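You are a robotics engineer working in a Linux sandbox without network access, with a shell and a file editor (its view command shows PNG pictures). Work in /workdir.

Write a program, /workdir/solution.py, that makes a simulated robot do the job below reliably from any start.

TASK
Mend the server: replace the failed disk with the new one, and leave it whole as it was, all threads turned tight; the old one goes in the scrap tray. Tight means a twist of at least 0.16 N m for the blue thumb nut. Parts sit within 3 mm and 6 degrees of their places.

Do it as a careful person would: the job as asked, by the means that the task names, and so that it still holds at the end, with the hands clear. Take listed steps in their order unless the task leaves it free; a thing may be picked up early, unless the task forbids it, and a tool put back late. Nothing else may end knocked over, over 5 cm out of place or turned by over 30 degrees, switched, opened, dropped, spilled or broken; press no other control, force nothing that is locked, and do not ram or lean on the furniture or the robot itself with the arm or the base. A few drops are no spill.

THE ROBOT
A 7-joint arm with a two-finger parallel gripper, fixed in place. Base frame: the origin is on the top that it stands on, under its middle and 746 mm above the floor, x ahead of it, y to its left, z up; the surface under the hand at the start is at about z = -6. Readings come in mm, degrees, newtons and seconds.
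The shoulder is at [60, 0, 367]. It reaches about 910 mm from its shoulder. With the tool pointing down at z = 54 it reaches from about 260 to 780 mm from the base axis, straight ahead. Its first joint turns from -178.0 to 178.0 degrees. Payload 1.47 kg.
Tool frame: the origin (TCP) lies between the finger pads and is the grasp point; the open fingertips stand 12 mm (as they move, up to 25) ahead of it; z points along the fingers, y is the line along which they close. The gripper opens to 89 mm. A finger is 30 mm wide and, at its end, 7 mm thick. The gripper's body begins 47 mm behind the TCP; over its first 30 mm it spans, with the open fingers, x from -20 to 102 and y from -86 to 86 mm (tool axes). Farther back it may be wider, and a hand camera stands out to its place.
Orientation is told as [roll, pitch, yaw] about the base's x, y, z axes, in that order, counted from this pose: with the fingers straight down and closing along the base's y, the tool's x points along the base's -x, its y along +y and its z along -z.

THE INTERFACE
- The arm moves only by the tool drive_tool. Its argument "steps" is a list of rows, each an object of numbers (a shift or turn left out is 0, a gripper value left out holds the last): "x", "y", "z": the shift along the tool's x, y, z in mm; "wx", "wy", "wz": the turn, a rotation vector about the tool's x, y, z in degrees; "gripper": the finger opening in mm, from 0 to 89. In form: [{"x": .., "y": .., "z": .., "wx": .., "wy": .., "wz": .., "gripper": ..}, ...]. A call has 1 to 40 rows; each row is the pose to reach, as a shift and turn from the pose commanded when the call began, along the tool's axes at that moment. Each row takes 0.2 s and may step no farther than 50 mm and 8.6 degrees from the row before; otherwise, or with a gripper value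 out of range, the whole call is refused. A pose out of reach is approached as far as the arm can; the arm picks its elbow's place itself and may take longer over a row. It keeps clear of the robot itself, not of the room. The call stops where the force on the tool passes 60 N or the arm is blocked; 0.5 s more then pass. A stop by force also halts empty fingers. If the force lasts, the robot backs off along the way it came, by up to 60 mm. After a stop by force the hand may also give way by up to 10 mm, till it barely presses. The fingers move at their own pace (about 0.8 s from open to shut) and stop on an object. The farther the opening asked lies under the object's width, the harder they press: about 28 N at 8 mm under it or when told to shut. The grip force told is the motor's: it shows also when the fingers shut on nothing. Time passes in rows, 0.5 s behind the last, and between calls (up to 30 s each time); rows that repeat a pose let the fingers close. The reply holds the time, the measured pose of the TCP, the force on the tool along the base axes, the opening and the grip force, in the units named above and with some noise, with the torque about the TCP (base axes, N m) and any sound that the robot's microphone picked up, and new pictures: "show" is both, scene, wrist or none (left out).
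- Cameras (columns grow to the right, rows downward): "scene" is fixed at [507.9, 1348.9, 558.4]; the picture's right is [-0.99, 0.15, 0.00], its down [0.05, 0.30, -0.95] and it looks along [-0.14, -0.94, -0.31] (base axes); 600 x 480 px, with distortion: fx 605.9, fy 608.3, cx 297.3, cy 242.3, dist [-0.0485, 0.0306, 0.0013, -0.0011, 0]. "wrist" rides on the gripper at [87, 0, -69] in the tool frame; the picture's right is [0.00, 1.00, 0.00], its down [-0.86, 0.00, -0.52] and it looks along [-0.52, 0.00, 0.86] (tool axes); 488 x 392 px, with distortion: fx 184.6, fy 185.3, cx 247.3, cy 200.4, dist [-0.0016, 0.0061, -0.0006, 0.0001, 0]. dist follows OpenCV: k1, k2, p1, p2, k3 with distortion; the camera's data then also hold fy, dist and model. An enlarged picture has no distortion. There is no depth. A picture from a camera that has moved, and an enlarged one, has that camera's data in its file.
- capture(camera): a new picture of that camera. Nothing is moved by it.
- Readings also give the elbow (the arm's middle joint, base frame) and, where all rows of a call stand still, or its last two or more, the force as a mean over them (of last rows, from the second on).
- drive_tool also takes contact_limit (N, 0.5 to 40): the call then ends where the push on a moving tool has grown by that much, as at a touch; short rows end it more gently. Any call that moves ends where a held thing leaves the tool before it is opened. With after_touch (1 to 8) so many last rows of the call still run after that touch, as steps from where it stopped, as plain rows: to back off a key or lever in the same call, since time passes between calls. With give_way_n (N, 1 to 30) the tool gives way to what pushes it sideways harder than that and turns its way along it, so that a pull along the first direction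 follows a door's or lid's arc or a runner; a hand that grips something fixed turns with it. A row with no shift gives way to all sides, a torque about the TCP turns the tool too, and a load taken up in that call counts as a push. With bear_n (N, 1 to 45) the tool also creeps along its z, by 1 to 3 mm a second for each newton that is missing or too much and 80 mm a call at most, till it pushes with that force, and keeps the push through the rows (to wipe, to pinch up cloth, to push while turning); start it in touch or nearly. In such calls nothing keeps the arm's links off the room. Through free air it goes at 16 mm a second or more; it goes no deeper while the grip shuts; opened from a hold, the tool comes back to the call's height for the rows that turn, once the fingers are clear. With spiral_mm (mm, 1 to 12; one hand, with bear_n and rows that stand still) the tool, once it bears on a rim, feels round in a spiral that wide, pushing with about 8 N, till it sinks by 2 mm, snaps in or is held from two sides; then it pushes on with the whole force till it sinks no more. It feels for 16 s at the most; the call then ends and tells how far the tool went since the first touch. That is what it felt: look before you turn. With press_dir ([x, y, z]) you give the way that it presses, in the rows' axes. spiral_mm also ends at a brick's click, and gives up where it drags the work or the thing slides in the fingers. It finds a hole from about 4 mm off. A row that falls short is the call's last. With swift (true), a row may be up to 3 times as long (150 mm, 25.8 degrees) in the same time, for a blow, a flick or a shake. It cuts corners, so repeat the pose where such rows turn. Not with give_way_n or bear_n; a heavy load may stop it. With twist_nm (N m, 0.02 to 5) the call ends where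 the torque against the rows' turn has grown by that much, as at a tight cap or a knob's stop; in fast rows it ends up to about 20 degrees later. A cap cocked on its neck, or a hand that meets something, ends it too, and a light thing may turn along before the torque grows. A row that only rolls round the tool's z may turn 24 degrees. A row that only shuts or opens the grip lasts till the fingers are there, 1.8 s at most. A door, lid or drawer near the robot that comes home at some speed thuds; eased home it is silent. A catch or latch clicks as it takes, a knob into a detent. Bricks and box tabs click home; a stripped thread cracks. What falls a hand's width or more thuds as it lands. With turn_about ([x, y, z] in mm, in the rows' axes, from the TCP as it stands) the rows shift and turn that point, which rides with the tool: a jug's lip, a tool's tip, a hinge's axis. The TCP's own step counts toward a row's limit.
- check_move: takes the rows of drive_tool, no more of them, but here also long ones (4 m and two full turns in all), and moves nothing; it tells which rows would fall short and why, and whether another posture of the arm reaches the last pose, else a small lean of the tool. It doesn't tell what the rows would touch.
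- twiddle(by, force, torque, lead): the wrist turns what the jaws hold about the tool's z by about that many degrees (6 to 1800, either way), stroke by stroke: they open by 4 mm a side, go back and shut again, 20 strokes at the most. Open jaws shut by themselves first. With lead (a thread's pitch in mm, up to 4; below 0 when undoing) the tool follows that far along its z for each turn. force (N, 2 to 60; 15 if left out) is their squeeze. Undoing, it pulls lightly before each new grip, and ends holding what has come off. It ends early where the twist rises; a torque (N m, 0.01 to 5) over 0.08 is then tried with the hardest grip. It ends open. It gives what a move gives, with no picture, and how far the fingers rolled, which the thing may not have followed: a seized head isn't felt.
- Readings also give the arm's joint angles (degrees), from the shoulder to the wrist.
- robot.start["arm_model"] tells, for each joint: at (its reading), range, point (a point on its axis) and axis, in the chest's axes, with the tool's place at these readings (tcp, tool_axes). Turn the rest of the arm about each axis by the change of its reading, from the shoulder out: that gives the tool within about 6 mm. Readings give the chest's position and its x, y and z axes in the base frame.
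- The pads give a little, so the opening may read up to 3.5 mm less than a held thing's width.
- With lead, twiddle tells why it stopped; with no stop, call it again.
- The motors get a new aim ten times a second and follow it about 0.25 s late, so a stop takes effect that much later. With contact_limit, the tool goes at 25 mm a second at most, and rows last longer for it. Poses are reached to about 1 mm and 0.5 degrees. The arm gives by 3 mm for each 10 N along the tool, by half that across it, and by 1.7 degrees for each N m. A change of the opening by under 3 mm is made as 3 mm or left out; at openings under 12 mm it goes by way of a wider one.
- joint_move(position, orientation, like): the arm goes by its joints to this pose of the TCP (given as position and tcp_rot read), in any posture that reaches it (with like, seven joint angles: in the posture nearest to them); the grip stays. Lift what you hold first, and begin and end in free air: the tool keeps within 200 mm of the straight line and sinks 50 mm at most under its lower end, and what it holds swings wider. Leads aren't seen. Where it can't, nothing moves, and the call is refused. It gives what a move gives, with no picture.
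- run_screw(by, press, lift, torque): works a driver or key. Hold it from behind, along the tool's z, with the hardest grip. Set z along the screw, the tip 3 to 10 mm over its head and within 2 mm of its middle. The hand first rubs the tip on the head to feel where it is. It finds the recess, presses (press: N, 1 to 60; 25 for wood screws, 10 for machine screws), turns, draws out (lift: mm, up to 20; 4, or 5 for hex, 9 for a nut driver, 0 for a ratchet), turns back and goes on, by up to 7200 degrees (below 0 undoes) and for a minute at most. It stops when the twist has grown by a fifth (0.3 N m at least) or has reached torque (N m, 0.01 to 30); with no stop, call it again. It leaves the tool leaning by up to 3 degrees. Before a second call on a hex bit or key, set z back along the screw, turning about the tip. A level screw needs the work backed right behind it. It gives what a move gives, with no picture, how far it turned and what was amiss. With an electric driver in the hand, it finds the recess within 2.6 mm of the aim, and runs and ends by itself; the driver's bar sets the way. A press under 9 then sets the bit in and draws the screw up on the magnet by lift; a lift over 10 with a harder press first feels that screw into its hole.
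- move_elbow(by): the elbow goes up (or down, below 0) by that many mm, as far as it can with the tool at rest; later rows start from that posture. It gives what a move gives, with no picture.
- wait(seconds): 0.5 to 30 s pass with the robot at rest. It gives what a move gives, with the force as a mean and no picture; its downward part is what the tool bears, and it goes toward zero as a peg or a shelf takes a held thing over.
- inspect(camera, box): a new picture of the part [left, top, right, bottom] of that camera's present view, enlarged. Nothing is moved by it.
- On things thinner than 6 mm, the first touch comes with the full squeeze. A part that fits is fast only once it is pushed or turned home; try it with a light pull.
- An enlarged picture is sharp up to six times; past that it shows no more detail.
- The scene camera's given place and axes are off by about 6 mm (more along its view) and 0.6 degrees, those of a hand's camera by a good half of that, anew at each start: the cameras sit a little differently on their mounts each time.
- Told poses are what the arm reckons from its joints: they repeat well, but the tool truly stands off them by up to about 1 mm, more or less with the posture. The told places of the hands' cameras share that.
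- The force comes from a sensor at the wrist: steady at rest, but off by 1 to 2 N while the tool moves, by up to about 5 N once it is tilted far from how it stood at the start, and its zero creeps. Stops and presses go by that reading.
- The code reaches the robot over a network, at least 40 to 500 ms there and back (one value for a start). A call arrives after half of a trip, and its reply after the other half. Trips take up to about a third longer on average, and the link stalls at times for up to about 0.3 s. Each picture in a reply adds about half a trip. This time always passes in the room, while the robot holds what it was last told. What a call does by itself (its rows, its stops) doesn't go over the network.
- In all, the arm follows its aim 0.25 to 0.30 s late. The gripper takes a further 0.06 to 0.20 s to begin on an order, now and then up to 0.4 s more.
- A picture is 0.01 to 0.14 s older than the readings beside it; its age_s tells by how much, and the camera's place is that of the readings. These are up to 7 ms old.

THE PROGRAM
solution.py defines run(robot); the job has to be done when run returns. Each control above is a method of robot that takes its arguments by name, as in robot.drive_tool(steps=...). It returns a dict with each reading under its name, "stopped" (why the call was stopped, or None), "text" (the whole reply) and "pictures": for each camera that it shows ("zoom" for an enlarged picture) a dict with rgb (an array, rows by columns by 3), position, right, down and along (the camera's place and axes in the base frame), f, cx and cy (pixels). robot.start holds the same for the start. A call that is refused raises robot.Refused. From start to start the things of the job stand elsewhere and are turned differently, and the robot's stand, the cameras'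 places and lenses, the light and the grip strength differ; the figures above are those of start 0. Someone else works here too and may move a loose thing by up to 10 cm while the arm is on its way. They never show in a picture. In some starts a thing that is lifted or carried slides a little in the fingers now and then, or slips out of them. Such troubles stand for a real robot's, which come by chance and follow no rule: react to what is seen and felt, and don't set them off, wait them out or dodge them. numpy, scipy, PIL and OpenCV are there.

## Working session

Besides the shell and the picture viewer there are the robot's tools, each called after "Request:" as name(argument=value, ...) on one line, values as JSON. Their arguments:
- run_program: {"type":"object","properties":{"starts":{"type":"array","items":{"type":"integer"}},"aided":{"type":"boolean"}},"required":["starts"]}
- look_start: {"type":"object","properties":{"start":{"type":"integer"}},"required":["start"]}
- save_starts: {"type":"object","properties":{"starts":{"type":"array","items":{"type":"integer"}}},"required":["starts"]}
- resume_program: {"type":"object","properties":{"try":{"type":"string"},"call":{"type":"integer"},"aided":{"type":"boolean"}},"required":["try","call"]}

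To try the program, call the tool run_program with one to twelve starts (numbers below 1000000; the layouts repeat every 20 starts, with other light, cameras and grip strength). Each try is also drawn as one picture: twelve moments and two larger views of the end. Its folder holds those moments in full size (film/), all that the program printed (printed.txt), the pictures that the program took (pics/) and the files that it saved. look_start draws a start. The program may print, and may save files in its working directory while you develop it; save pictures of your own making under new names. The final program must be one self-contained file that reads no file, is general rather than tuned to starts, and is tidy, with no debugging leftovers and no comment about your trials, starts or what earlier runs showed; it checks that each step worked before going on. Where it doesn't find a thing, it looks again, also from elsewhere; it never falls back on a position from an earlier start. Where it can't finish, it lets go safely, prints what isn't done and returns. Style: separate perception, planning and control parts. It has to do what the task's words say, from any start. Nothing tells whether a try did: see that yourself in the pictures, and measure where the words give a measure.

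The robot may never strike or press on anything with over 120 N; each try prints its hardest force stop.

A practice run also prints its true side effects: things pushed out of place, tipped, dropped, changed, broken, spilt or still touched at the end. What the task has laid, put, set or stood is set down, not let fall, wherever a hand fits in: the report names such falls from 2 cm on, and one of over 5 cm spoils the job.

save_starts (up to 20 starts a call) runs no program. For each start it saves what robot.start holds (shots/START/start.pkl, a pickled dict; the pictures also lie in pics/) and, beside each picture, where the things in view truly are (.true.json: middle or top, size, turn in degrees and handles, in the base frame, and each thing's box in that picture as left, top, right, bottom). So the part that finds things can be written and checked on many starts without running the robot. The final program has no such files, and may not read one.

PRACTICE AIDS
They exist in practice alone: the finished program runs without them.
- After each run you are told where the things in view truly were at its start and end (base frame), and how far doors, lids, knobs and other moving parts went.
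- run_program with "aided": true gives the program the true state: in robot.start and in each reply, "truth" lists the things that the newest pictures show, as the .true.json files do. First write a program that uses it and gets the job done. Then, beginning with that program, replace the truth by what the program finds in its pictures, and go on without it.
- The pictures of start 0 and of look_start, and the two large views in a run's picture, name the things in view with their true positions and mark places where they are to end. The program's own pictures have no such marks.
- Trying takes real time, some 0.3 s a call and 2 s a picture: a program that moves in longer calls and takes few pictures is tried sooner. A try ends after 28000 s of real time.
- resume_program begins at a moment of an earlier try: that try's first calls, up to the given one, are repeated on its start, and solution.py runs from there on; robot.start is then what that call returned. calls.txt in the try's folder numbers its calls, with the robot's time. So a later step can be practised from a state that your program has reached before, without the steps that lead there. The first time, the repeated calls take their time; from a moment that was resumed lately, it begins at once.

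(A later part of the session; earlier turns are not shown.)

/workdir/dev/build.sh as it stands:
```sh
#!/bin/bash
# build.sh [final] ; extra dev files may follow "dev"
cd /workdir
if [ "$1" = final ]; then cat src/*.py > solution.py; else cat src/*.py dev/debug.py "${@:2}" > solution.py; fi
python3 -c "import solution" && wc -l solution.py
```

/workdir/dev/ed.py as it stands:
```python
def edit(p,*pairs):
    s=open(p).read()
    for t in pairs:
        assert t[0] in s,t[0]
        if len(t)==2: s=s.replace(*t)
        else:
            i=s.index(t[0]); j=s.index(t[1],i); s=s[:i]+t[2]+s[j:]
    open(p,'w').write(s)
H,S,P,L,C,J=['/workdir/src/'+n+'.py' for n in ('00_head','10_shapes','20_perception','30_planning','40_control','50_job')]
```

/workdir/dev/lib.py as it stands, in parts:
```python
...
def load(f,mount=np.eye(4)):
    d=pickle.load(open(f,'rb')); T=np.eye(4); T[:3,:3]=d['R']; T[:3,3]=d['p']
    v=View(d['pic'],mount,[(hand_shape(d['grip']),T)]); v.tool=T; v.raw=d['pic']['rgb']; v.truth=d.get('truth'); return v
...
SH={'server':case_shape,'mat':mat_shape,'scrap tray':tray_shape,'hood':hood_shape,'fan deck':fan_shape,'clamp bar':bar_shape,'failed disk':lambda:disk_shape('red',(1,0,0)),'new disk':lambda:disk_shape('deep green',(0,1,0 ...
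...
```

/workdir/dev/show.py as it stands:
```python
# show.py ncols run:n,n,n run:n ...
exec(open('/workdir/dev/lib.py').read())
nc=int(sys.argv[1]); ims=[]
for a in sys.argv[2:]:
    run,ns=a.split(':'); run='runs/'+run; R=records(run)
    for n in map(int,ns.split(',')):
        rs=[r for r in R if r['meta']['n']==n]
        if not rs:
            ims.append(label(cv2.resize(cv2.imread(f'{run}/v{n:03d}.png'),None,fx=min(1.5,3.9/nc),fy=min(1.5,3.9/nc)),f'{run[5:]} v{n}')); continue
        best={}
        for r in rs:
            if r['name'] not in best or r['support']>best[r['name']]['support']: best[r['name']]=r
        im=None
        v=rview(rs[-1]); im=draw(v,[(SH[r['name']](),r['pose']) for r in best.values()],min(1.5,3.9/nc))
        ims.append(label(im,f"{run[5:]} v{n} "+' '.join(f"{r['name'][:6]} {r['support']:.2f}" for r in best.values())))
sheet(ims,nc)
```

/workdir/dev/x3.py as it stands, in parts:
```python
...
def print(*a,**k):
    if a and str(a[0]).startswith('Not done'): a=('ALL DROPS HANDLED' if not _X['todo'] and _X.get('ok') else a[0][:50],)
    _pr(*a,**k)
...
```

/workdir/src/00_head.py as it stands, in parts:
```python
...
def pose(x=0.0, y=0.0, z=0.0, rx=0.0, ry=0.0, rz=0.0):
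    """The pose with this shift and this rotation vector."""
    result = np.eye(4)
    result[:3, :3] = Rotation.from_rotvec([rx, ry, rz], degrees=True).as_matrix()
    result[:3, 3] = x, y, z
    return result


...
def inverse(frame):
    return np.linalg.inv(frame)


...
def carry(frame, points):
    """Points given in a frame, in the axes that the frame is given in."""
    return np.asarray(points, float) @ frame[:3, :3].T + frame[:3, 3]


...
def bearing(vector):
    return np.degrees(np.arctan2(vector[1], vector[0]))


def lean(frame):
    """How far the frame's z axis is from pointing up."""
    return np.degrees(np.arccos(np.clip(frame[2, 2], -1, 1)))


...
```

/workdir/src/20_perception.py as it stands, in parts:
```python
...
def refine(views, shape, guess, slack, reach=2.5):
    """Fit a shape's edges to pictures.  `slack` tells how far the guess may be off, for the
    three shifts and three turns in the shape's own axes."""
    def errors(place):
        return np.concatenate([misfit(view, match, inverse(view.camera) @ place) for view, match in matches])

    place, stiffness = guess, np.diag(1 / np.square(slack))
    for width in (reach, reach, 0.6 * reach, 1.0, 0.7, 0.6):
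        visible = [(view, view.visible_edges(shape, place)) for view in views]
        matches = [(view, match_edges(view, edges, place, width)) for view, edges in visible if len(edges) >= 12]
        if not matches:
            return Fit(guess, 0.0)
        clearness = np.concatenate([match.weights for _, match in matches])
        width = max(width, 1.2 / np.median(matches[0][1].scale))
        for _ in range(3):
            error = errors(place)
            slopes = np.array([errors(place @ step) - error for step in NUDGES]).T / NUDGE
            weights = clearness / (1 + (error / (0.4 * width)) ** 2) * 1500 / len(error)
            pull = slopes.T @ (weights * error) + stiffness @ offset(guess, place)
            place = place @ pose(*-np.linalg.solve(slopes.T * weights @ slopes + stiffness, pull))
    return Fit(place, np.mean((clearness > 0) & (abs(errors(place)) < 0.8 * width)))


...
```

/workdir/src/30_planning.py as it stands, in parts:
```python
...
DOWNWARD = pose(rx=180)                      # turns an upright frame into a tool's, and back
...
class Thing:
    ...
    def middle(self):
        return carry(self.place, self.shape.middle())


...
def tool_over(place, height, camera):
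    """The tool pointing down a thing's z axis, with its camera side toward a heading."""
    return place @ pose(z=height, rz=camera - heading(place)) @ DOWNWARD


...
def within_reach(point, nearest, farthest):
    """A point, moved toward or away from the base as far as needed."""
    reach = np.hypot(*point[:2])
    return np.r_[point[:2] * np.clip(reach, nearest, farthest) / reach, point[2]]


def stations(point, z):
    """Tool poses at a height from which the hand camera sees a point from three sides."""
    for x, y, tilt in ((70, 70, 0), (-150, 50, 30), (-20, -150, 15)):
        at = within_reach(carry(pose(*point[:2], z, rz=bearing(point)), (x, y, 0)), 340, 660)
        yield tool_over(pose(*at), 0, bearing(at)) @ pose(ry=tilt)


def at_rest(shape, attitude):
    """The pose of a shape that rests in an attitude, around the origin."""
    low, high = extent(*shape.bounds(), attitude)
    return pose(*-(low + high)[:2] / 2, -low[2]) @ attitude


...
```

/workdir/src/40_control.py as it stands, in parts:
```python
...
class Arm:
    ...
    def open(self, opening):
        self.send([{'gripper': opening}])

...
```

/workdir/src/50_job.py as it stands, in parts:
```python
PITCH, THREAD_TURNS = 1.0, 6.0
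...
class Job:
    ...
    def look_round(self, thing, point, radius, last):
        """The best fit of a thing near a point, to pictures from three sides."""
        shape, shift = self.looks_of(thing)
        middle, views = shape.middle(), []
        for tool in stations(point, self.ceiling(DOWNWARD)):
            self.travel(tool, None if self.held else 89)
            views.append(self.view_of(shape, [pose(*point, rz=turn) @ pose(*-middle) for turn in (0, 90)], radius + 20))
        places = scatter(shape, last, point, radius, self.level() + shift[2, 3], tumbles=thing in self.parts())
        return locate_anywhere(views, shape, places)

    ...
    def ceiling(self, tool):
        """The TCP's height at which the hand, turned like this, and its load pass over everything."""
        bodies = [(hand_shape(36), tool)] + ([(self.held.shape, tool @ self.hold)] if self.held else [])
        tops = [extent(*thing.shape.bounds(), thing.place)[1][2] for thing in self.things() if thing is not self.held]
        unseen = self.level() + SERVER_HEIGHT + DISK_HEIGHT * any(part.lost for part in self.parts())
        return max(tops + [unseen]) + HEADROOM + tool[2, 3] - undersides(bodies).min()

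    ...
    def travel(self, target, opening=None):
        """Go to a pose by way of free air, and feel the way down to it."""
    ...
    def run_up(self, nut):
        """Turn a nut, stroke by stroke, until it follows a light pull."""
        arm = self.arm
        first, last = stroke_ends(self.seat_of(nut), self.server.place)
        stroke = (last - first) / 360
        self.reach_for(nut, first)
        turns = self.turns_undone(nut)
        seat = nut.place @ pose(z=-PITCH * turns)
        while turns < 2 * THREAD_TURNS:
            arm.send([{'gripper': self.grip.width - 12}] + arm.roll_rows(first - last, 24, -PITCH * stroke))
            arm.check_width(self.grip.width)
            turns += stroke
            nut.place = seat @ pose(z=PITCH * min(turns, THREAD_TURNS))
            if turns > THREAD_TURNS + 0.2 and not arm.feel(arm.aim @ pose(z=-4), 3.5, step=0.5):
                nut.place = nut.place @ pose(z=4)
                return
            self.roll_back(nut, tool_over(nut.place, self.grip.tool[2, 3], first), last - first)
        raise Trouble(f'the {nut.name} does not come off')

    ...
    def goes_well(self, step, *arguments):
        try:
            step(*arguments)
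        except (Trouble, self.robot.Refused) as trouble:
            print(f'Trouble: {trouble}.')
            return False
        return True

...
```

```bash
cd /workdir && cat > dev/lg.sh <<'EOF'
#!/bin/bash
# lg.sh run_start from to [all]: condensed log
f=/workdir/runs/$1/log.txt
if [ -n "$4" ]; then sed -n "$2,$3p" $f; else awk -v a=$2 -v b=$3 'NR>=a&&NR<=b{print NR, $0}' $f | grep -E "locate|GRIP|SPOT|STOP|WIGGLE|!!|short|thud" | awk '/!!/{if(p)next;p=1;print;next}{p=0;print}'; fi | sed -E "s/ +/ /g; s/\[ /[/g; s/locate_//; s/ d \[.*\]//; s/([0-9])\.[0-9]?( |\]|,)/\1\2/g; s/'//g; s/contact_limit/cl/; s/ Tz \S+//" | cut -c1-190
EOF
chmod +x dev/lg.sh; python3 dev/sum.py 025; dev/lg.sh 025_start0 60 125
```

```text
== 025_start0 untwist 2 wig | snd pop:fai thud:fai
   tq | weak v8:scrap =0.72 v66:failed=0.42 v69:failed=0.57 v72:failed=0.31 v76:failed=0.42 v79:failed=0.57 v82:failed=0.27 
    L72 148.3s  park Trouble('something is in the way of the first thumb nut') (first )
    L88 163.9s  park Trouble('something is in the way of the first thumb nut') (first )
    L238 369.4s  lift Trouble('FORCED fan deck') (fan de)
    L321 442.8s  park Trouble('FORCED clamp bar') (clamp )
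    L412 533.0s  scrap Trouble('FORCED failed disk') (failed)
    L457 644.0s  look_round Trouble('the arm fell short of its aim') (failed)
    L506 751.7s  look_round Trouble('the arm fell short of its aim') (failed)
== 025_start1 untwist 2 wig | snd pop:fai thud:new snap:new
   tq | weak v8:scrap =0.73 v99:fan de=0.28 v100:fan de=0.47 v117:fan de=0.09 v118:fan de=0.07 | slide v83:newdi[0,0,-6,0,0,0]
    L99 164.8s  run_up Trouble('the arm fell short of its aim') (first )
    L317 420.4s  lift Trouble('FORCED failed disk') (failed)
    L405 511.4s  lower_into Trouble('FORCED new disk') (new di)
    L564 696.2s  lower_into Trouble('FORCED fan deck') (fan de)
== 025_start2 untwist 2 wig | snd pop:fai snap:new
   tq | weak v8:scrap =0.74 | slide v39:hood[-1,0,-7,0,0,0]
    L74 145.3s  park Trouble('something is in the way of the first thumb nut') (first )
    L90 159.9s  park Trouble('something is in the way of the first thumb nut') (first )
    L207 321.4s  park Trouble('FORCED hood') (hood)
    L299 450.9s  lift Trouble('FORCED fan deck') (fan de)
    L564 721.5s  lower_into Trouble('FORCED fan deck') (fan de)
63 132 held v013 first thumb nut sup 0.99 at [-57 0 177 -149 0] 0.0s
67 132 SPOT first thumb nut [166 -14 0 0 0 ]
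71 148 send 29 {z: 143.0} {cl: 8} -> [167 -15 80 -159 179] F [0, 1, 0] g 24 j 40 47 5 91 -6 42 153 STOP 29: touch 
72 148 !! park Trouble(something is in the way of the first thumb nut)
80 152 held v014 first thumb nut sup 1.00 at [167 -16 73 -0 0] 0.0s
84 152 SPOT first thumb nut [166 49 0 0 0 ]
87 163 send 29 {z: 143.0} {cl: 8} -> [167 49 82 -158 179] F [0, 0, 0] g 24 j 45 46 6 93 -6 41 159 STOP 29: touch 
88 163 !! park Trouble(something is in the way of the first thumb nut)
96 168 held v015 first thumb nut sup 1.00 at [166 50 73 0 0] 0.0s
100 168 SPOT first thumb nut [166 -78 0 0 0 ]
105 179 held v016 first thumb nut sup 1.00 at [166 -78 44 0 0] 0.0s
107 184 send 10 {z: 15.0} {cl: 4} -> [166 -78 27 -158 179] F [-0, 0, 0] g 24 j 36 56 3 85 -4 39 146 STOP 6: touch 
112 188 among v017 first thumb nut sup 1.00 at [166 -79 0 -4 0 ] 0.1s
122 196 among v018 hood sup 0.97 at [-0 -1 84 0 0 ] 0.4s
123 196 among v019 second thumb nut sup 0.99 at [59 0 149 0 0] 0.1s
125 202 among v020 second thumb nut sup 1.00 at [58 0 149 -146 0] 0.1s
```

```bash
cd /workdir && dev/lg.sh 025_start1 72 104 all | cut -c1-140; echo; dev/lg.sh 025_start0 405 458 all | cut -c1-140
```

```text
 132 send 1 {gripper: 33.0} -> [-146 94 27 -138 179] F [-0, 0, 0] g 33 j -82 54 53 127 -75 42 -118 
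 133 send 6 {z: -25.0} {cl: 8} -> [-146 94 52 -138 179] F [0, 0, 0] g 33 j -85 50 57 129 -71 43 -121 
 135 send 3 {z: -35.0} -> [-146 94 87 -138 179] F [-0, 0, 0] g 33 j -89 46 62 131 -65 45 -124 
 135 among v015 first thumb nut sup 0.99 at [-146 94 0 3 0] 0.1s
 137 send 6 {x: -0, z: -125.4} -> [-145 93 213 -138 179] F [0, 0, 0] g 33 j -107 38 88 131 -47 58 -134 
 142 send 22 {x: -43, y: -152, z: -62, wx: 0, wz: 167.7} -> [-12 8 275 53 179] F [0, 0, 0] g 33 j -109 10 68 121 -11 56 -12 
 143 send 3 {x: 1, y: 16, z: -6, wz: 17.4} -> [1 -1 281 36 179] F [0, 0, 0] g 33 j -106 10 63 119 -11 57 3 
 145 send 1 {UNTWIST: 1.0} -> [1 -1 281 36 179] F [0, 0, 0] g 33 j -50 5 5 119 0 56 -5 
 145 > undo second thumb nut
 145 > run_up second thumb nut
 145 > reach_for second thumb nut
 145 > find second thumb nut
 145 > find server
 147 send 7 {y: -1, z: 37, wz: 36.1} -> [1 -0 244 -0 179] F [-0, 0, 0] g 33 j -48 8 2 122 0 50 32 
 147 among v016 hood sup 0.98 at [-0 -0 84 0 0] 0.4s
 147 among v017 second thumb nut sup 0.99 at [58 -0 148 0 0 ] 0.1s
 150 send 8 {x: 57, z: 18, wz: 51.2} -> [59 -0 225 -51 179] F [-0, 0, 0] g 33 j -44 18 -5 112 2 50 78 
 150 among v018 second thumb nut sup 0.99 at [58 -1 148 -48 0 ] 0.1s
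 152 send 6 {x: 1, y: 0, z: 25, wz: -3.1} {cl: 6} -> [59 -1 200 -48 179] F [0, 0, 0] g 33 j -44 20 -4 113 2 47 75 
 153 send 1 {x: -0, y: 0.5} -> [57 -0 199 -48 179] F [0, 0, 0] g 33 j -44 20 -4 113 2 47 75 
 154 send 1 {x: 0, z: -0.4} -> [58 -2 201 -48 179] F [0, 0, 0] g 33 j -44 20 -4 113 2 47 75 
 154 send 1 {x: -0, y: -0, z: 0.5} -> [58 -1 199 -48 179] F [0, 0, 0] g 33 j -44 20 -4 113 2 47 74 
 154 among v019 second thumb nut sup 0.98 at [58 -1 148 -46 0 ] 0.1s
 157 send 9 {y: -0, z: 25, wz: -2.1} {cl: 5} -> [58 -0 175 -46 179] F [0, 0, 0] g 33 j -44 23 -4 113 3 44 72 
 160 send 10 {wz: -214, z: -0.6} -> [58 -0 175 167 179] F [0, -0, 0] g 24 j -76 26 30 113 -18 46 -128 
 163 send 13 {wz: 214.0} -> [58 -0 176 -46 179] F [0, 0, 0] g 32 j -44 23 -4 114 3 44 72 
 164 send 1 {x: 0, wz: 3.5} -> [58 -0 176 -49 179] F [0, 0, 0] g 32 j -44 23 -5 114 3 43 76 
 164 !! run_up Trouble(the arm fell short of its aim)
 164 !! undo Trouble(the arm fell short of its aim)
 164 > recover
 167 send 1 {gripper: 40.8} -> [58 -0 176 -49 179] F [0, 0, 0] g 40 j -44 23 -5 114 3 43 76 
 169 send 6 {z: -30.0} {cl: 10} -> [58 -0 205 -49 179] F [-0, 0, 0] g 40 j -43 20 -5 113 2 48 76 
 169 > undo second thumb nut

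 524 > check_hold
 524 held v065 failed disk sup 0.96 at [-13 0 172 179 0] 0.0s
 524 > pick_up failed disk
 524 check every row is in reach
 526 send 3 {z: -16.7} -> [-11 1 297 -0 179] F [0, 0, -1] g 70 j 23 -5 19 127 2 58 -13 
 530 send 16 {x: -235, y: -12, wx: 20, wy: -21, wz: 85.8} -> [-248 13 297 -87 152] F [0, 0, -0] g 85 j 6 -39 4 156 20 85 36 thud, thud
 533 send 1 {gripper: 58.0} -> [-247 13 297 -87 152] F [0, 0, -0] g 58 j 6 -39 4 155 20 85 36 
 533 !! scrap Trouble(FORCED failed disk)
 533 > recover
 536 send 1 {gripper: 66.5} -> [-247 13 297 -87 152] F [0, 0, -0] g 66 j 6 -39 4 155 20 85 36 
 538 send 7 {z: -30.0} {cl: 10} -> [-247 -0 324 -87 152] F [0, 0, -0] g 66 j 5 -38 2 150 19 89 36 
 538 > retrieve failed disk
 538 > find failed disk
 538 > hunt failed disk
 538 > look_round failed disk
 542 send 15 {x: -59, y: -112, z: 28, wx: -18, wy: 23, wz: -74.7} -> [-137 70 325 -11 179] F [0, 0, 0] g 88 j 30 -36 18 148 11 67 -2 
 542 send 1 {z: 4.2} {cl: 8} -> [-137 70 320 -11 179] F [0, 0, -0] g 88 j 30 -36 18 148 11 66 -2 
 544 send 1 {z: -4.3} -> [-138 70 325 -11 179] F [0, 0, -0] g 88 j 30 -36 18 148 11 67 -2 
 546 send 8 {x: -12, y: -90, wx: 4, wy: 29, wz: -15.1} -> [-132 161 325 3 150 ] F [0, -0, -0] g 88 j 50 -61 24 170 25 40 -5 
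 547 send 1 {x: -2, z: 3.7} {cl: 8} -> [-131 162 321 3 150 ] F [0, 0, 0] g 88 j 50 -61 24 171 25 39 -5 
 548 send 1 {x: 2, z: -3.7} -> [-132 162 325 3 150 ] F [0, 0, -0] g 88 j 50 -61 24 170 25 40 -5 
 552 send 12 {x: -155, y: 300, z: -90, wx: -23, wy: -13, wz: 57.4} -> [-290 -149 326 -57 165] F [-0, 0, 0] g 88 j -2 -54 -2 163 -2 56 1 
 553 send 1 {x: -1, z: 4.1} {cl: 8} -> [-290 -150 323 -57 165 ] F [0, 0, 0] g 88 j -2 -54 -2 163 -2 56 1 
 553 anywhere v066 failed disk sup 0.42 at [-255 37 4 0 86] 18.7s
 553 > look_round failed disk
 572 send 1 {x: 0, z: -3.0} -> [-290 -149 325 -57 165] F [0, 0, 0] g 88 j -2 -54 -2 163 -2 56 1 
 575 send 12 {x: -1, y: -454, z: -0, wx: 7, wy: -13, wz: -53.0} -> [94 94 324 -4 179] F [-0, 0, 0] g 88 j 27 13 30 103 -8 66 10 
 576 send 1 {z: 3.1} {cl: 8} -> [94 93 320 -4 179] F [0, -0, -0] g 88 j 27 13 30 104 -8 65 10 
 578 send 1 {z: -4.3} -> [93 93 325 -4 179] F [0, -0, -0] g 88 j 27 13 30 103 -7 66 10 
 580 send 7 {x: -220, y: -7, wx: 0, wy: 30, wz: -1.2} -> [-125 117 325 -3 150] F [-0, 0, -0] g 88 j 43 -61 22 170 24 40 -6 
 581 send 1 {x: -2, z: 3.7} {cl: 8} -> [-125 118 321 -3 150] F [0, -0, 0] g 88 j 43 -60 23 171 24 39 -6 
 582 send 1 {x: 2, z: -3.7} -> [-125 117 325 -3 150] F [0, 0, -0] g 88 j 42 -61 22 170 24 40 -6 
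 584 send 7 {x: 86, y: 216, z: 49, wx: -9, wy: -14, wz: 24.0} -> [-37 -104 326 -28 165 ] F [-0, 0, -0] g 88 j 10 -16 17 138 5 43 -1 
 585 send 1 {x: -1, z: 4.1} {cl: 8} -> [-38 -103 322 -29 165 ] F [-0, 0, 0] g 88 j 10 -15 18 138 5 42 0 
 585 anywhere v069 failed disk sup 0.57 at [-251 46 27 1 81 ] 16.8s
 585 > look_round failed disk
 603 send 1 {x: 0, z: -3.0} -> [-38 -103 325 -29 164] F [-0, 0, -0] g 88 j 10 -16 17 138 5 42 0 
 606 send 7 {x: -169, y: -113, z: -45, wx: 2, wy: -14, wz: -19.4} -> [-136 81 324 -9 179] F [0, -0, -0] g 88 j 27 -37 22 148 14 68 -5 
 606 send 1 {z: 3.1} {cl: 8} -> [-135 81 321 -9 179] F [0, 0, -0] g 88 j 27 -36 22 148 14 67 -5 
 608 send 1 {z: -4.3} -> [-135 81 325 -9 179] F [0, 0, -0] g 88 j 27 -37 22 147 14 68 -5 
 610 send 8 {x: -14, y: -97, wx: 4, wy: 29, wz: -16.3} -> [-133 180 326 6 150] F [0, 0, -0] g 88 j 49 -61 28 169 30 41 -9 
 611 send 1 {x: -2, z: 3.7} {cl: 8} -> [-133 179 321 6 150] F [0, 0, -0] g 88 j 49 -61 28 170 31 40 -9 
 612 send 1 {x: 2, z: -3.7} -> [-133 179 326 6 150 ] F [0, -0, -0] g 88 j 49 -61 28 169 30 41 -9 
 616 send 12 {x: -165, y: 305, z: -95, wx: -24, wy: -13, wz: 59.3} -> [-286 -147 327 -57 164] F [-0, 0, -0] g 88 j -5 -54 1 163 1 56 -2 
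 616 send 1 {x: -1, z: 4.1} {cl: 8} -> [-285 -146 322 -56 164] F [0, 0, -0] g 88 j -5 -54 1 164 1 55 -2 
 616 anywhere v072 failed disk sup 0.31 at [-255 38 3 2 86 ] 15.8s
 616 > look_round failed disk
 634 send 1 {x: 0, z: -3.0} -> [-285 -146 325 -56 164] F [-0, 0, -0] g 88 j -5 -54 1 163 1 56 -2 
 638 send 17 {x: -412, y: -340, z: -110, wx: 13, wy: -10, wz: -103.6} -> [-232 396 323 47 179] F [0, 0, 0] g 88 j 69 -24 37 136 16 65 -4 
 639 send 1 {z: 3.1} {cl: 8} -> [-233 396 320 47 179] F [-0, 0, 0] g 88 j 70 -24 37 137 16 64 -4 
 641 send 1 {z: -4.3} -> [-232 396 324 47 179] F [0, 0, -0] g 88 j 69 -24 37 136 16 65 -4 
 644 send 7 {x: -17, y: -61, wx: 2, wy: 29, wz: -10.2} -> [-268 414 325 53 162 ] F [0, 0, -0] g 88 j 147 -37 -27 152 -28 47 31 
 644 !! look_round Trouble(the arm fell short of its aim)
 644 !! hunt Trouble(the arm fell short of its aim)
```

```bash
cd /workdir && python3 dev/show.py 3 025_start0:64,65,66,67,68,69; cat dev/drops.py dev/lib.py
```

```text
exec(open('/workdir/dev/lib.py').read())
def drops(pat):
    out=[]
    for f in sorted(glob.glob(f'/workdir/runs/{pat}*/drop*.pkl'),key=lambda f:(f.split('/')[3][:3],int(f.split('start')[1].split('/')[0]),f)):
        d=pickle.load(open(f,'rb')); d['run']=f.rsplit('/',1)[0]; d['id']=d['run'].split('/')[-1][1:3]+'.'+d['run'].split('start')[1]+'.'+f.split('drop')[1][:-4]
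        for v in d['views']: v['run']=d['run']
        out.append(d)
    return out
TN={'hood':'silver hood','fan deck':'twin fan deck','clamp bar':'yellow clamp bar','failed disk':'failed disk','new disk':'new disk'}
def true_of(d):
    for t in d['truth'] or []:
        if t.get('name')==TN[d['name']]: return t
if __name__=='__main__':
    ims=[]
    for d in drops(sys.argv[1]):
        t=true_of(d); S=d['places']['server']; v=rview(d['views'][int(sys.argv[2]) if len(sys.argv)>2 else 0])
        c=np.array(t['centre']) if t else d['last'][:3,3]*(1,1,0)
        print(d['id'],d['name'],'from',offset(S,d['last'])[:3].round(),'to',carry(inverse(S),c).round() if t else None,t and (t['tilt'],round(wrap(t['yaw']-heading(S),180))),[x['meta']['n'] for x in d['views']])
        p=v.project(c); s=v.focal/np.linalg.norm(c-v.camera[:3,3])*115
        M=np.array([[s/110,0,p[0]-s],[0,s/110,p[1]-s]]); im=cv2.warpAffine(v.raw[:,:,::-1].copy(),M,(220,220),flags=cv2.WARP_INVERSE_MAP|cv2.INTER_AREA)
        ims.append(label((255*(im/255.)**.75).astype('u1'),d['id'][3:]+' '+d['name'][:6]))
    sheet(ims,8)
import glob,pickle,sys,time
for _f in sorted(glob.glob('/workdir/src/[0-3]*.py')): exec(compile(open(_f).read(),_f,'exec'))
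np.set_printoptions(suppress=True,precision=2,linewidth=170)
def load(f,mount=np.eye(4)):
    d=pickle.load(open(f,'rb')); T=np.eye(4); T[:3,:3]=d['R']; T[:3,3]=d['p']
    v=View(d['pic'],mount,[(hand_shape(d['grip']),T)]); v.tool=T; v.raw=d['pic']['rgb']; v.truth=d.get('truth'); return v
def draw(v,items,k=2,gamma=0.7):
    im=(255*(v.raw[:,:,::-1]/255.)**gamma).astype('u1'); im=cv2.resize(im,None,fx=k,fy=k,interpolation=cv2.INTER_CUBIC)
    for shape,place in items:
        e=v.visible_edges(shape,place)
        if not len(e): continue
        px,n,s=v.trace(e,place); m=match_edges(v,e,place,0.6); err=misfit(v,m,inverse(v.camera)@place)
        for p,q,w,r in zip(px,n,m.weights,err):
            t=q[::-1]*(1,-1)*1.5; a=((p-t+.5)*k-.5)*16; b=((p+t+.5)*k-.5)*16
            cv2.line(im,tuple(a.astype(int)),tuple(b.astype(int)),(0,255,0) if w>0 and abs(r)<.45 else (0,0,255),1,cv2.LINE_AA,4)
    return im
def sheet(ims,n,f='/workdir/pics/a.png'):
    h=max(i.shape[0] for i in ims); w=max(i.shape[1] for i in ims)
    ims=[cv2.copyMakeBorder(i,0,h-i.shape[0],0,w-i.shape[1],0) for i in ims]
    while len(ims)%n: ims.append(0*ims[0])
    cv2.imwrite(f,np.vstack([np.hstack(ims[i:i+n]) for i in range(0,len(ims),n)]))
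_add=Shape.add
def _add2(self,points,along,inward,change):
    self.groups=getattr(self,'groups',[])+[(len(self.edges),len(self.edges)+len(points))]; _add(self,points,along,inward,change)
Shape.add=_add2
def groups(v,shape,place,reach=1.0):
    for a,b in shape.groups:
        e=shape.edges[a:b].copy(); mid=e[:,:3].mean(0); r=np.linalg.norm(e[0,:3]-mid)
        if not e[:,6:9].any():
            lo,hi=shape.bounds(); e[:,6:9]=unit(((lo+hi)/2-e[:,:3])*(1,1,0))
        e=e[v.shows(shape,place,e[:,:3])]
        if len(e)<3: continue
        m=match_edges(v,e,place,reach); err=misfit(v,m,inverse(v.camera)@place); ok=m.weights>0
        print('     ',mid.round(1),'r%.1f'%r,len(e),'found %.2f'%ok.mean(),'outward %.2f +- %.2f'%(np.median(err[ok]),err[ok].std()) if ok.any() else '')
def records(run):
    out=[]
    with open(run+'/fits.pkl','rb') as f:
        while True:
            try: out.append(pickle.load(f)); out[-1]['run']=run
            except EOFError: return out
SH={'server':case_shape,'mat':mat_shape,'scrap tray':tray_shape,'hood':hood_shape,'fan deck':fan_shape,'clamp bar':bar_shape,'failed disk':lambda:disk_shape('red',(1,0,0)),'new disk':lambda:disk_shape('deep green',(0,1,0)),'good disk':lambda:disk_shape('grey'),'stud':stud_shape,'first thumb nut':nut_shape,'second thumb nut':nut_shape}
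def rview(r):
    rgb=cv2.imread(f"{r['run']}/v{r['meta']['n']:03d}.png")[:,:,::-1]; v=View(dict(r['meta'],rgb=rgb)); v.camera=r['camera']; v.raw=rgb
    for s,p in r['screens']:
        sh=Shape(); sh.solids=s; v.screens.append((sh,p))
    return v
def label(im,t): cv2.putText(im,t,(4,18),0,0.6,(0,0,0),3,cv2.LINE_AA); cv2.putText(im,t,(4,18),0,0.6,(0,255,255),1,cv2.LINE_AA); return im
```

View /workdir/pics/a.png

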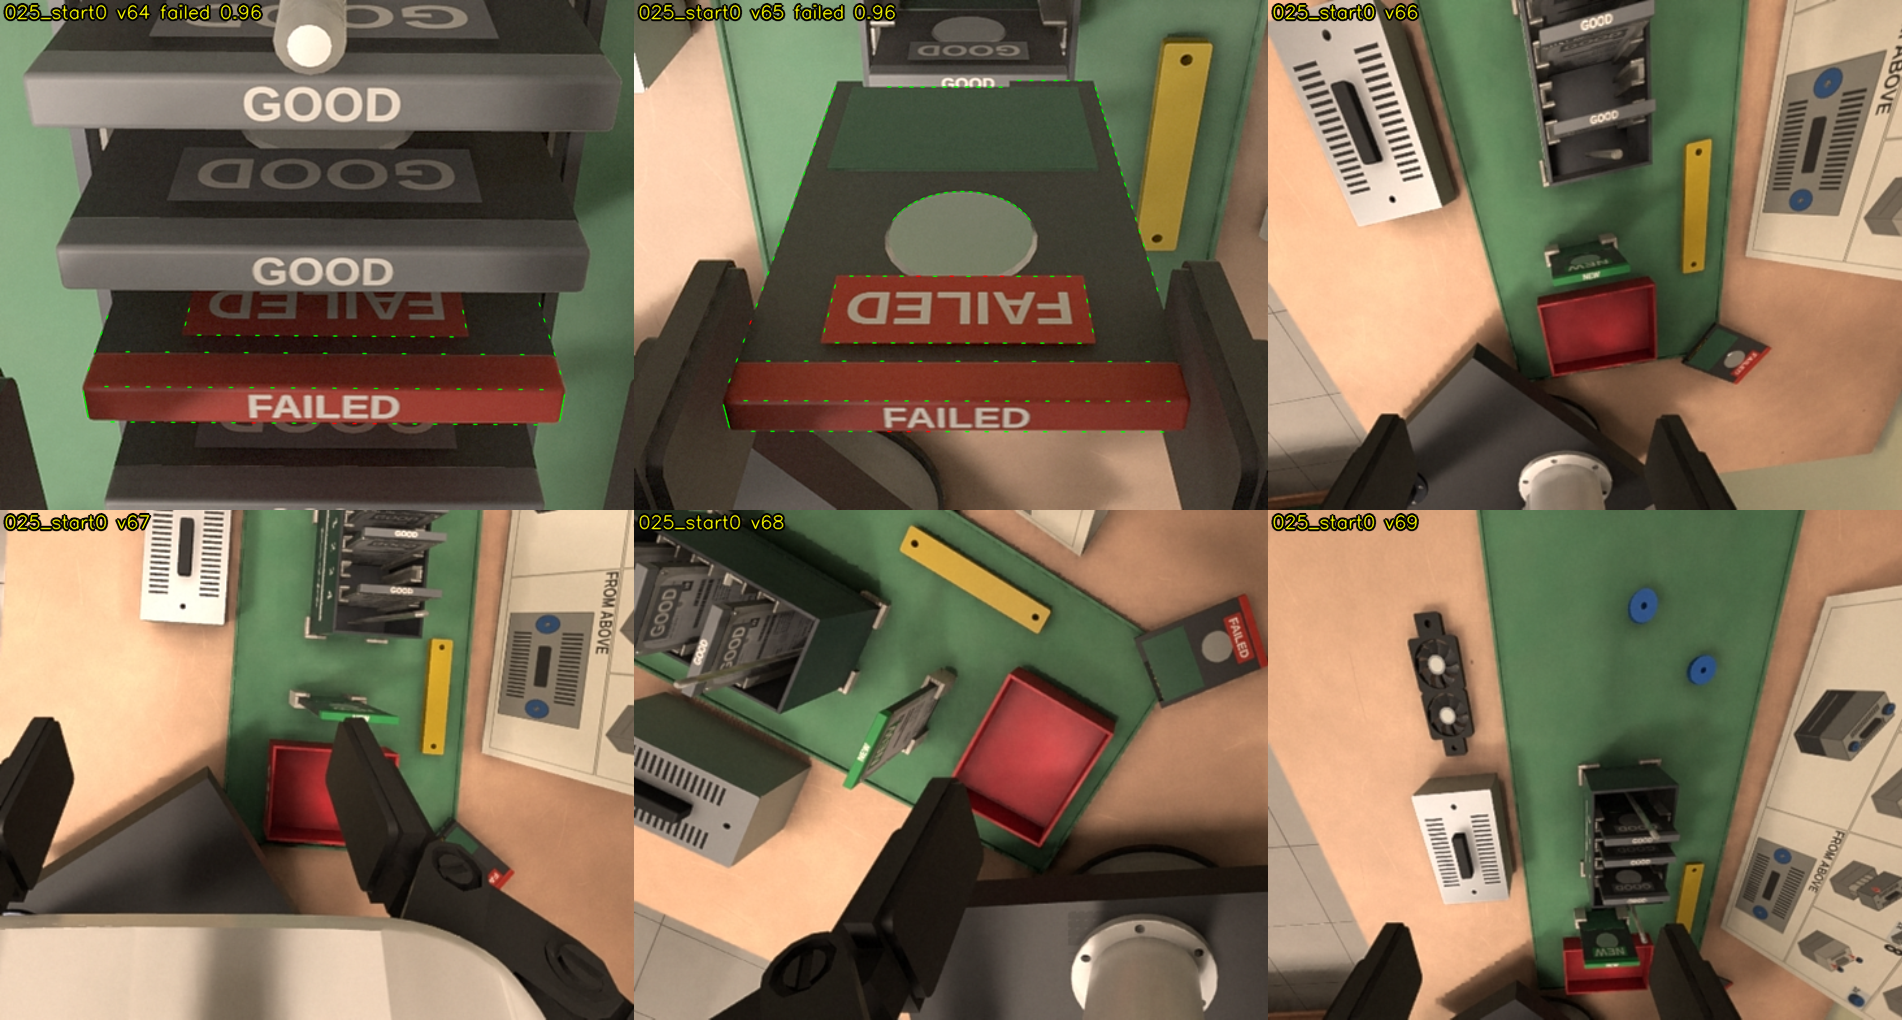

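```bash
cd /workdir && python3 - <<'EOF'
exec(open('/workdir/dev/ed.py').read())
edit(P,("    place, stiffness = guess, np.diag(1 / np.square(slack))\n","    place, stiffness = guess, np.diag(1 / np.square([*slack[:5], slack[5] if shape.period else 0.01]))\n"))
edit(L,("    for x, y, tilt in ((70, 70, 0)","def at_rest",'''    for x, y in ((70, 70), (-150, 50), (-20, -150)):
        at = within_reach(carry(pose(*point[:2], z, rz=bearing(point)), (x, y, 0)), 370, 660)
        ahead, _, up = carry(inverse(pose(*at, rz=bearing(at))), point)
        yield tool_over(pose(*at), 0, bearing(at)) @ pose(ry=20 + np.degrees(np.arctan2(ahead - 70, 80 - up)))


'''))
edit(J,("""        for tool in stations(point, self.ceiling(DOWNWARD)):
            self.travel(tool, None if self.held else 89)
""","""        for tool in stations(point, self.ceiling(DOWNWARD) + 10):
            self.goes_well(self.travel, tool, None if self.held else 89)
"""),
("nut.place = seat @ pose(z=PITCH * min(turns, THREAD_TURNS))","nut.place = seat @ pose(z=PITCH * min(turns, THREAD_TURNS), rz=last - first)"))
EOF
cat > dev/hunts.py <<'EOF'
exec(open('/workdir/dev/lib.py').read())
TN={'hood':'silver hood','fan deck':'twin fan deck','clamp bar':'yellow clamp bar','failed disk':'failed disk','new disk':'new disk'}
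def hunts(pat):
    out=[]
    for f in sorted(glob.glob(f'/workdir/runs/{pat}*/hunts.pkl'),key=lambda f:(f.split('/')[3][:3],int(f.split('start')[1].split('/')[0]))):
        with open(f,'rb') as o:
            while True:
                try: d=pickle.load(o)
                except EOFError: break
                d['run']=f.rsplit('/',1)[0]; d['id']=d['run'].split('/')[-1][1:3]+'.'+d['run'].split('start')[1]+'.'+str(d['views'][0]['meta']['n'])
                for v in d['views']: v['run']=d['run']
                d['t']=next((t for t in d['truth'] or [] if t.get('name')==TN.get(d['name']) and 'centre' in t),None)
                out.append(d)
    return out
def err(d,place):
    t=d['t']
    if not t: return '?'
    e=carry(place,SH[d['name']]().middle())-t['centre']; dt=lean(place)-t['tilt']
    return 'ok' if np.linalg.norm(e)<5 and abs(dt)<5 else f"BAD{e.round()}{dt:.0f}"
if __name__=='__main__':
    for d in hunts(sys.argv[1]):
        t=d['t']; print(d['id'],d['name'][:6],'r',d['scatter'][0][2],'%.2f'%d['support'],err(d,d['pose']),t and (carry(inverse(d['server']),t['centre']).round().astype(int).tolist(),t['tilt']))
EOF
python3 dev/hunts.py 025; sed -i 's/^PICK=3/PICK=4/' dev/x3.py; dev/build.sh dev dev/x3.py
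```

```text
25.0.66 failed r 170 0.42 BAD[-113.  186.   -0.]-11 ([-339, -163, 5], 97)
25.0.69 failed r 190 0.57 BAD[-118.  194.   23.]-16 ([-339, -163, 5], 97)
25.0.72 failed r 20 0.31 ? None
25.0.76 failed r 170 0.42 BAD[-119.  191.   20.]-3 ([-339, -163, 5], 97)
25.0.79 failed r 190 0.57 BAD[-66. 211.  10.]-19 ([-339, -163, 5], 97)
25.0.82 failed r 20 0.27 ? None
25.1.71 new di r 170 0.81 ok ([149, -21, 52], 0)
25.1.74 new di r 20 0.79 ok ([149, -21, 52], 0)
25.1.100 fan de r 60 0.47 BAD[125.  73. 106.]88 ([16, -184, 4], 5)
25.1.103 fan de r 170 0.88 ok ([16, -184, 4], 5)
25.1.106 fan de r 20 0.95 ok ([16, -184, 4], 5)
25.1.119 fan de r 170 0.82 ok ([14, -252, 0], 0)
25.1.122 fan de r 20 0.94 ok ([14, -252, 0], 0)
25.2.29 hood r 60 0.98 ok ([-1, 12, 134], 17)
25.2.32 hood r 20 0.97 ok ([-1, 12, 134], 17)
2013 solution.py
```

Request:
run_program(starts=[3,4,5,6,7,8,9,10], aided=true)

```text
start 3: the program ran to its end; ended at 1163 s after 542 calls; force stops 0; side effects: none; picture: runs/026_start3/film.png
truly, at the start (base frame, mm): silver hood middle [488.0, -177.0, 127.0], turned 175.0 degrees; new disk middle [341.0, -144.0, 57.0], turned 175.0 degrees; blue thumb nut middle [546.0, -183.0, 159.0], turned 175.0 degrees; blue thumb nut middle [430.0, -172.0, 159.0], turned 175.0 degrees; scrap tray top [235.0, -144.0, 7.0], turned 175.0 degrees; server case middle [488.0, -177.0, 83.0], turned 175.0 degrees
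truly, at the end (base frame, mm): yellow clamp bar middle [490.0, -177.0, 130.0], turned 175.0 degrees; twin fan deck middle [507.0, 15.0, 4.0], turned 176.0 degrees; silver hood middle [671.0, -126.0, 43.0], turned 175.0 degrees; good disk middle [525.0, -180.0, 71.0], turned 175.0 degrees; good disk middle [501.0, -178.0, 71.0], turned 175.0 degrees; new disk middle [477.0, -176.0, 71.0], turned 175.0 degrees; good disk middle [453.0, -174.0, 71.0], turned 175.0 degrees; blue thumb nut middle [650.0, -269.0, 10.0], turned 108.0 degrees; blue thumb nut middle [654.0, -205.0, 10.0], turned -20.0 degrees; failed disk middle [235.0, -149.0, 11.0], turned 104.0 degrees; scrap tray top [236.0, -144.0, 7.0], turned 175.0 degrees; server case middle [489.0, -177.0, 83.0], turned 175.0 degrees; small green work tray middle [488.0, -187.0, 14.0], turned 175.0 degrees; server leaflet middle [493.0, -486.0, 130.0], turned 178.0 degrees; scrap tray middle [236.0, -144.0, 18.0], turned 175.0 degrees
Trouble: FORCED hood.
Trouble: FORCED failed disk.
Trouble: FORCED new disk.
Trouble: FORCED clamp bar.
ALL DROPS HANDLED
t 1163.2

start 4: the program ran to its end; ended at 405 s after 177 calls; force stops 0; side effects: none; picture: runs/026_start4/film.png
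truly, at the start (base frame, mm): silver hood middle [401.0, -303.0, 128.0], turned -59.0 degrees; new disk middle [462.0, -442.0, 57.0], turned -59.0 degrees; blue thumb nut middle [371.0, -254.0, 159.0], turned -59.0 degrees; blue thumb nut middle [431.0, -353.0, 159.0], turned -59.0 degrees; scrap tray top [525.0, -526.0, 7.0], turned -59.0 degrees; server case middle [401.0, -303.0, 83.0], turned -59.0 degrees; small green work tray middle [410.0, -298.0, 14.0], turned -59.0 degrees
truly, at the end (base frame, mm): yellow clamp bar middle [402.0, -304.0, 130.0], turned -59.0 degrees; twin fan deck middle [402.0, -304.0, 142.0], turned -58.0 degrees; silver hood middle [257.0, -435.0, 71.0], turned -59.0 degrees; good disk middle [382.0, -273.0, 71.0], turned -59.0 degrees; good disk middle [395.0, -294.0, 71.0], turned -59.0 degrees; new disk middle [462.0, -442.0, 57.0], turned -59.0 degrees; good disk middle [420.0, -335.0, 71.0], turned -59.0 degrees; failed disk middle [407.0, -314.0, 71.0], turned -59.0 degrees; scrap tray top [525.0, -527.0, 7.0], turned -59.0 degrees; server case middle [401.0, -304.0, 83.0], turned -59.0 degrees; small green work tray middle [410.0, -298.0, 14.0], turned -59.0 degrees; scrap tray middle [525.0, -527.0, 18.0], turned -59.0 degrees
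Trouble: FORCED hood.
Trouble: the arm fell short of its aim.
Trouble: the arm fell short of its aim.
Trouble: the arm fell short of its aim.
Not done: take off the hood; take off the fan deck
t 404.6

start 5: the program ran to its end; ended at 1272 s after 597 calls; force stops 0; side effects: none; picture: runs/026_start5/film.png
truly, at the start (base frame, mm): silver hood middle [538.0, -179.0, 125.0], turned -171.0 degrees; new disk middle [387.0, -182.0, 54.0], turned -171.0 degrees; blue thumb nut middle [595.0, -170.0, 157.0], turned -110.0 degrees; blue thumb nut middle [481.0, -188.0, 157.0], turned 46.0 degrees; scrap tray top [285.0, -208.0, 4.0], turned -171.0 degrees; server case middle [538.0, -179.0, 80.0], turned -171.0 degrees; scrap tray middle [285.0, -208.0, 15.0], turned -171.0 degrees
truly, at the end (base frame, mm): twin fan deck middle [539.0, -179.0, 139.0], turned -171.0 degrees; silver hood middle [537.0, -180.0, 125.0], turned -171.0 degrees; blue thumb nut middle [692.0, -88.0, 7.0], turned 102.0 degrees; blue thumb nut middle [703.0, -153.0, 7.0], turned 104.0 degrees; failed disk middle [286.0, -215.0, 8.0], turned -112.0 degrees; scrap tray top [285.0, -208.0, 4.0], turned -171.0 degrees; server case middle [538.0, -179.0, 80.0], turned -171.0 degrees; small green work tray middle [540.0, -189.0, 11.0], turned -171.0 degrees; server leaflet middle [653.0, -469.0, 127.0], turned -176.0 degrees; scrap tray middle [285.0, -208.0, 15.0], turned -171.0 degrees
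Trouble: FORCED hood.
Trouble: FORCED clamp bar.
Trouble: FORCED new disk.
Trouble: FORCED hood.
ALL DROPS HANDLED
t 1271.5

start 6: the program ran to its end; ended at 1171 s after 534 calls; force stops 0; side effects: nas fans was dropped, not set down; picture: runs/026_start6/film.png
truly, at the start (base frame, mm): silver hood middle [492.0, -103.0, 126.0], turned -177.0 degrees; new disk middle [341.0, -90.0, 55.0], turned -177.0 degrees; blue thumb nut middle [550.0, -100.0, 158.0], turned 107.0 degrees; blue thumb nut middle [434.0, -106.0, 158.0], turned 89.0 degrees
truly, at the end (base frame, mm): yellow clamp bar middle [492.0, -103.0, 128.0], turned -176.0 degrees; twin fan deck middle [478.0, -18.0, 8.0], turned 14.0 degrees; silver hood middle [679.0, -188.0, 41.0], turned -177.0 degrees; good disk middle [527.0, -101.0, 69.0], turned -177.0 degrees; good disk middle [503.0, -102.0, 69.0], turned -177.0 degrees; new disk middle [479.0, -104.0, 69.0], turned -177.0 degrees; good disk middle [456.0, -105.0, 69.0], turned -177.0 degrees; blue thumb nut middle [654.0, -45.0, 8.0], turned -156.0 degrees; blue thumb nut middle [658.0, -109.0, 8.0], turned 64.0 degrees; failed disk middle [236.0, -111.0, 9.0], turned -128.0 degrees; scrap tray top [237.0, -106.0, 5.0], turned -177.0 degrees; server leaflet middle [517.0, -383.0, 128.0], turned -179.0 degrees; server case middle [491.0, -103.0, 81.0], turned -177.0 degrees; small green work tray middle [492.0, -113.0, 12.0], turned -177.0 degrees; scrap tray middle [237.0, -106.0, 16.0], turned -177.0 degrees
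Trouble: FORCED fan deck.
Trouble: stopped in row 7: the held thing left the tool.
Trouble: FORCED new disk.
Trouble: FORCED fan deck.
 return _sc(shape,*a,**k)
                                ~~~^^^^^^^^^^^^^^
  File "solution.py", line 856, in scatter
    shifts[:, 2] = random.uniform(max(point[2] - radius, level), point[2] + min(radius, 60), count)
                   ~~~~~~~~~~~~~~^^^^^^^^^^^^^^^^^^^^^^^^^^^^^^^^^^^^^^^^^^^^^^^^^^^^^^^^^^^^^^^^^^
  File "numpy/random/_generator.pyx", line 1098, in numpy.random._generator.Generator.uniform
  File "numpy/random/_common.pyx", line 635, in numpy.random._common.cont
  File "numpy/random/_common.pyx", line 433, in numpy.random._common.check_constraint
ValueError: high - low < 0

t 1170.2

start 7: the program ran to its end; ended at 1075 s after 397 calls; force stops 0; side effects: none; picture: runs/026_start7/film.png
truly, at the start (base frame, mm): silver hood middle [304.0, -399.0, 126.0], turned -82.0 degrees; new disk middle [306.0, -551.0, 56.0], turned -82.0 degrees; blue thumb nut middle [296.0, -342.0, 158.0], turned -39.0 degrees; blue thumb nut middle [312.0, -457.0, 159.0], turned -106.0 degrees; scrap tray top [331.0, -653.0, 6.0], turned -82.0 degrees; server case middle [304.0, -399.0, 82.0], turned -82.0 degrees
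truly, at the end (base frame, mm): yellow clamp bar middle [194.0, -267.0, 7.0], turned -82.0 degrees; twin fan deck middle [353.0, -139.0, 9.0], turned -82.0 degrees; silver hood middle [112.0, -427.0, 36.0], turned -83.0 degrees; good disk middle [299.0, -364.0, 70.0], turned -82.0 degrees; good disk middle [302.0, -388.0, 70.0], turned -82.0 degrees; new disk middle [414.0, -535.0, 56.0], turned -82.0 degrees; good disk middle [309.0, -435.0, 70.0], turned -82.0 degrees; blue thumb nut middle [376.0, -242.0, 9.0], turned 141.0 degrees; blue thumb nut middle [279.0, -183.0, 9.0], turned 170.0 degrees; failed disk middle [324.0, -657.0, 9.0], turned -143.0 degrees; scrap tray top [331.0, -653.0, 6.0], turned -82.0 degrees
Trouble: FORCED hood.
Trouble: FORCED clamp bar.
Trouble: FORCED new disk.
Trouble: the new disk is not to be seen.
Trouble: the new disk is not to be seen.
Not done: fit the new disk; put back the clamp bar
t 1074.4

start 8: the program ran to its end; ended at 590 s after 287 calls; force stops 0; side effects: nas failed was dropped, not set down; picture: runs/026_start8/film.png
truly, at the start (base frame, mm): silver hood middle [436.0, -275.0, 127.0], turned -59.0 degrees; new disk middle [495.0, -414.0, 56.0], turned -59.0 degrees; blue thumb nut middle [406.0, -225.0, 158.0], turned -59.0 degrees; blue thumb nut middle [465.0, -325.0, 158.0], turned -59.0 degrees; scrap tray top [557.0, -499.0, 6.0], turned -59.0 degrees; server case middle [436.0, -275.0, 82.0], turned -59.0 degrees; small green work tray middle [444.0, -270.0, 13.0], turned -59.0 degrees; scrap tray middle [557.0, -499.0, 17.0], turned -59.0 degrees; server leaflet middle [654.0, -43.0, 129.0], turned -61.0 degrees
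truly, at the end (base frame, mm): yellow clamp bar middle [611.0, -355.0, 7.0], turned -59.0 degrees; twin fan deck middle [383.0, -15.0, 9.0], turned -59.0 degrees; silver hood middle [266.0, -132.0, 42.0], turned -59.0 degrees; good disk middle [417.0, -244.0, 70.0], turned -59.0 degrees; good disk middle [429.0, -265.0, 70.0], turned -59.0 degrees; new disk middle [495.0, -415.0, 56.0], turned -59.0 degrees; good disk middle [454.0, -306.0, 70.0], turned -59.0 degrees; blue thumb nut middle [443.0, -102.0, 9.0], turned -46.0 degrees; blue thumb nut middle [330.0, -84.0, 9.0], turned -103.0 degrees; failed disk middle [568.0, -365.0, 12.0], turned 31.0 degrees; scrap tray top [559.0, -503.0, 6.0], turned -61.0 degrees; server case middle [436.0, -275.0, 82.0], turned -59.0 degrees; scrap tray middle [559.0, -503.0, 17.0], turned -61.0 degrees; small green work tray middle [444.0, -270.0, 13.0], turned -59.0 degrees; server leaflet middle [654.0, -43.0, 129.0], turned -61.0 degrees
Trouble: FORCED clamp bar.
Trouble: FORCED failed disk.
Trouble: there is no way to grip the failed disk.
Trouble: there is no way to grip the failed disk.
Not done: scrap the failed disk; fit the new disk;
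t 590.3

start 9: the program ran to its end; ended at 1010 s after 462 calls; force stops 0; side effects: none; picture: runs/026_start9/film.png
truly, at the start (base frame, mm): silver hood middle [395.0, -269.0, 130.0], turned 180.0 degrees; new disk middle [246.0, -247.0, 59.0], turned 180.0 degrees; blue thumb nut middle [453.0, -269.0, 161.0], turned 180.0 degrees; blue thumb nut middle [337.0, -268.0, 161.0], turned -90.0 degrees
truly, at the end (base frame, mm): yellow clamp bar middle [395.0, -268.0, 132.0], turned -180.0 degrees; twin fan deck middle [470.0, -47.0, 6.0], turned -176.0 degrees; silver hood middle [570.0, -203.0, 46.0], turned -180.0 degrees; good disk middle [431.0, -268.0, 73.0], turned 180.0 degrees; good disk middle [407.0, -268.0, 73.0], turned 180.0 degrees; new disk middle [383.0, -268.0, 73.0], turned 180.0 degrees; good disk middle [359.0, -268.0, 73.0], turned 180.0 degrees; blue thumb nut middle [562.0, -346.0, 12.0], turned -57.0 degrees; blue thumb nut middle [561.0, -282.0, 12.0], turned 119.0 degrees; failed disk middle [141.0, -266.0, 13.0], turned -83.0 degrees; server case middle [395.0, -268.0, 85.0], turned 180.0 degrees; small green work tray middle [395.0, -279.0, 16.0], turned 180.0 degrees; scrap tray middle [140.0, -256.0, 20.0], turned 179.0 degrees
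Trouble: FORCED fan deck.
Trouble: FORCED clamp bar.
Trouble: FORCED fan deck.
Trouble: stopped in row 1: the held thing left the tool.
Trouble: stopped in row 8: the held thing left the tool.
Not done: put back the fan deck; put back the hood
t 1009.9

start 10: the program ran to its end; ended at 539 s after 275 calls; force stops 0; side effects: nas failed was dropped, not set down; picture: runs/026_start10/film.png
truly, at the start (base frame, mm): silver hood middle [497.0, -176.0, 124.0], turned -173.0 degrees; new disk middle [346.0, -174.0, 53.0], turned -173.0 degrees; blue thumb nut middle [555.0, -169.0, 155.0], turned -173.0 degrees; blue thumb nut middle [440.0, -183.0, 156.0], turned 119.0 degrees; scrap tray top [243.0, -197.0, 3.0], turned -173.0 degrees; server case middle [497.0, -176.0, 79.0], turned -173.0 degrees; small green work tray middle [499.0, -186.0, 10.0], turned -173.0 degrees; scrap tray middle [243.0, -197.0, 14.0], turned -173.0 degrees
truly, at the end (base frame, mm): yellow clamp bar middle [373.0, -267.0, 4.0], turned 177.0 degrees; twin fan deck middle [475.0, 13.0, 0.0], turned -173.0 degrees; silver hood middle [682.0, -241.0, 40.0], turned -173.0 degrees; good disk middle [533.0, -172.0, 67.0], turned -173.0 degrees; good disk middle [509.0, -175.0, 67.0], turned -173.0 degrees; new disk middle [346.0, -175.0, 53.0], turned -173.0 degrees; good disk middle [462.0, -181.0, 67.0], turned -173.0 degrees; blue thumb nut middle [657.0, -105.0, 6.0], turned -117.0 degrees; blue thumb nut middle [665.0, -170.0, 6.0], turned -132.0 degrees; failed disk middle [364.0, -278.0, 13.0], turned 87.0 degrees; scrap tray top [242.0, -197.0, 3.0], turned -174.0 degrees; server leaflet middle [439.0, -465.0, 126.0], turned -169.0 degrees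; server case middle [497.0, -176.0, 79.0], turned -173.0 degrees; scrap tray middle [242.0, -197.0, 14.0], turned -174.0 degrees; small green work tray middle [499.0, -186.0, 10.0], turned -173.0 degrees
Trouble: FORCED fan deck.
Trouble: FORCED failed disk.
Trouble: there is no way to grip the failed disk.
Trouble: there is no way to grip the failed disk.
Not done: scrap the failed disk; fit the new disk;
t 538.9
```

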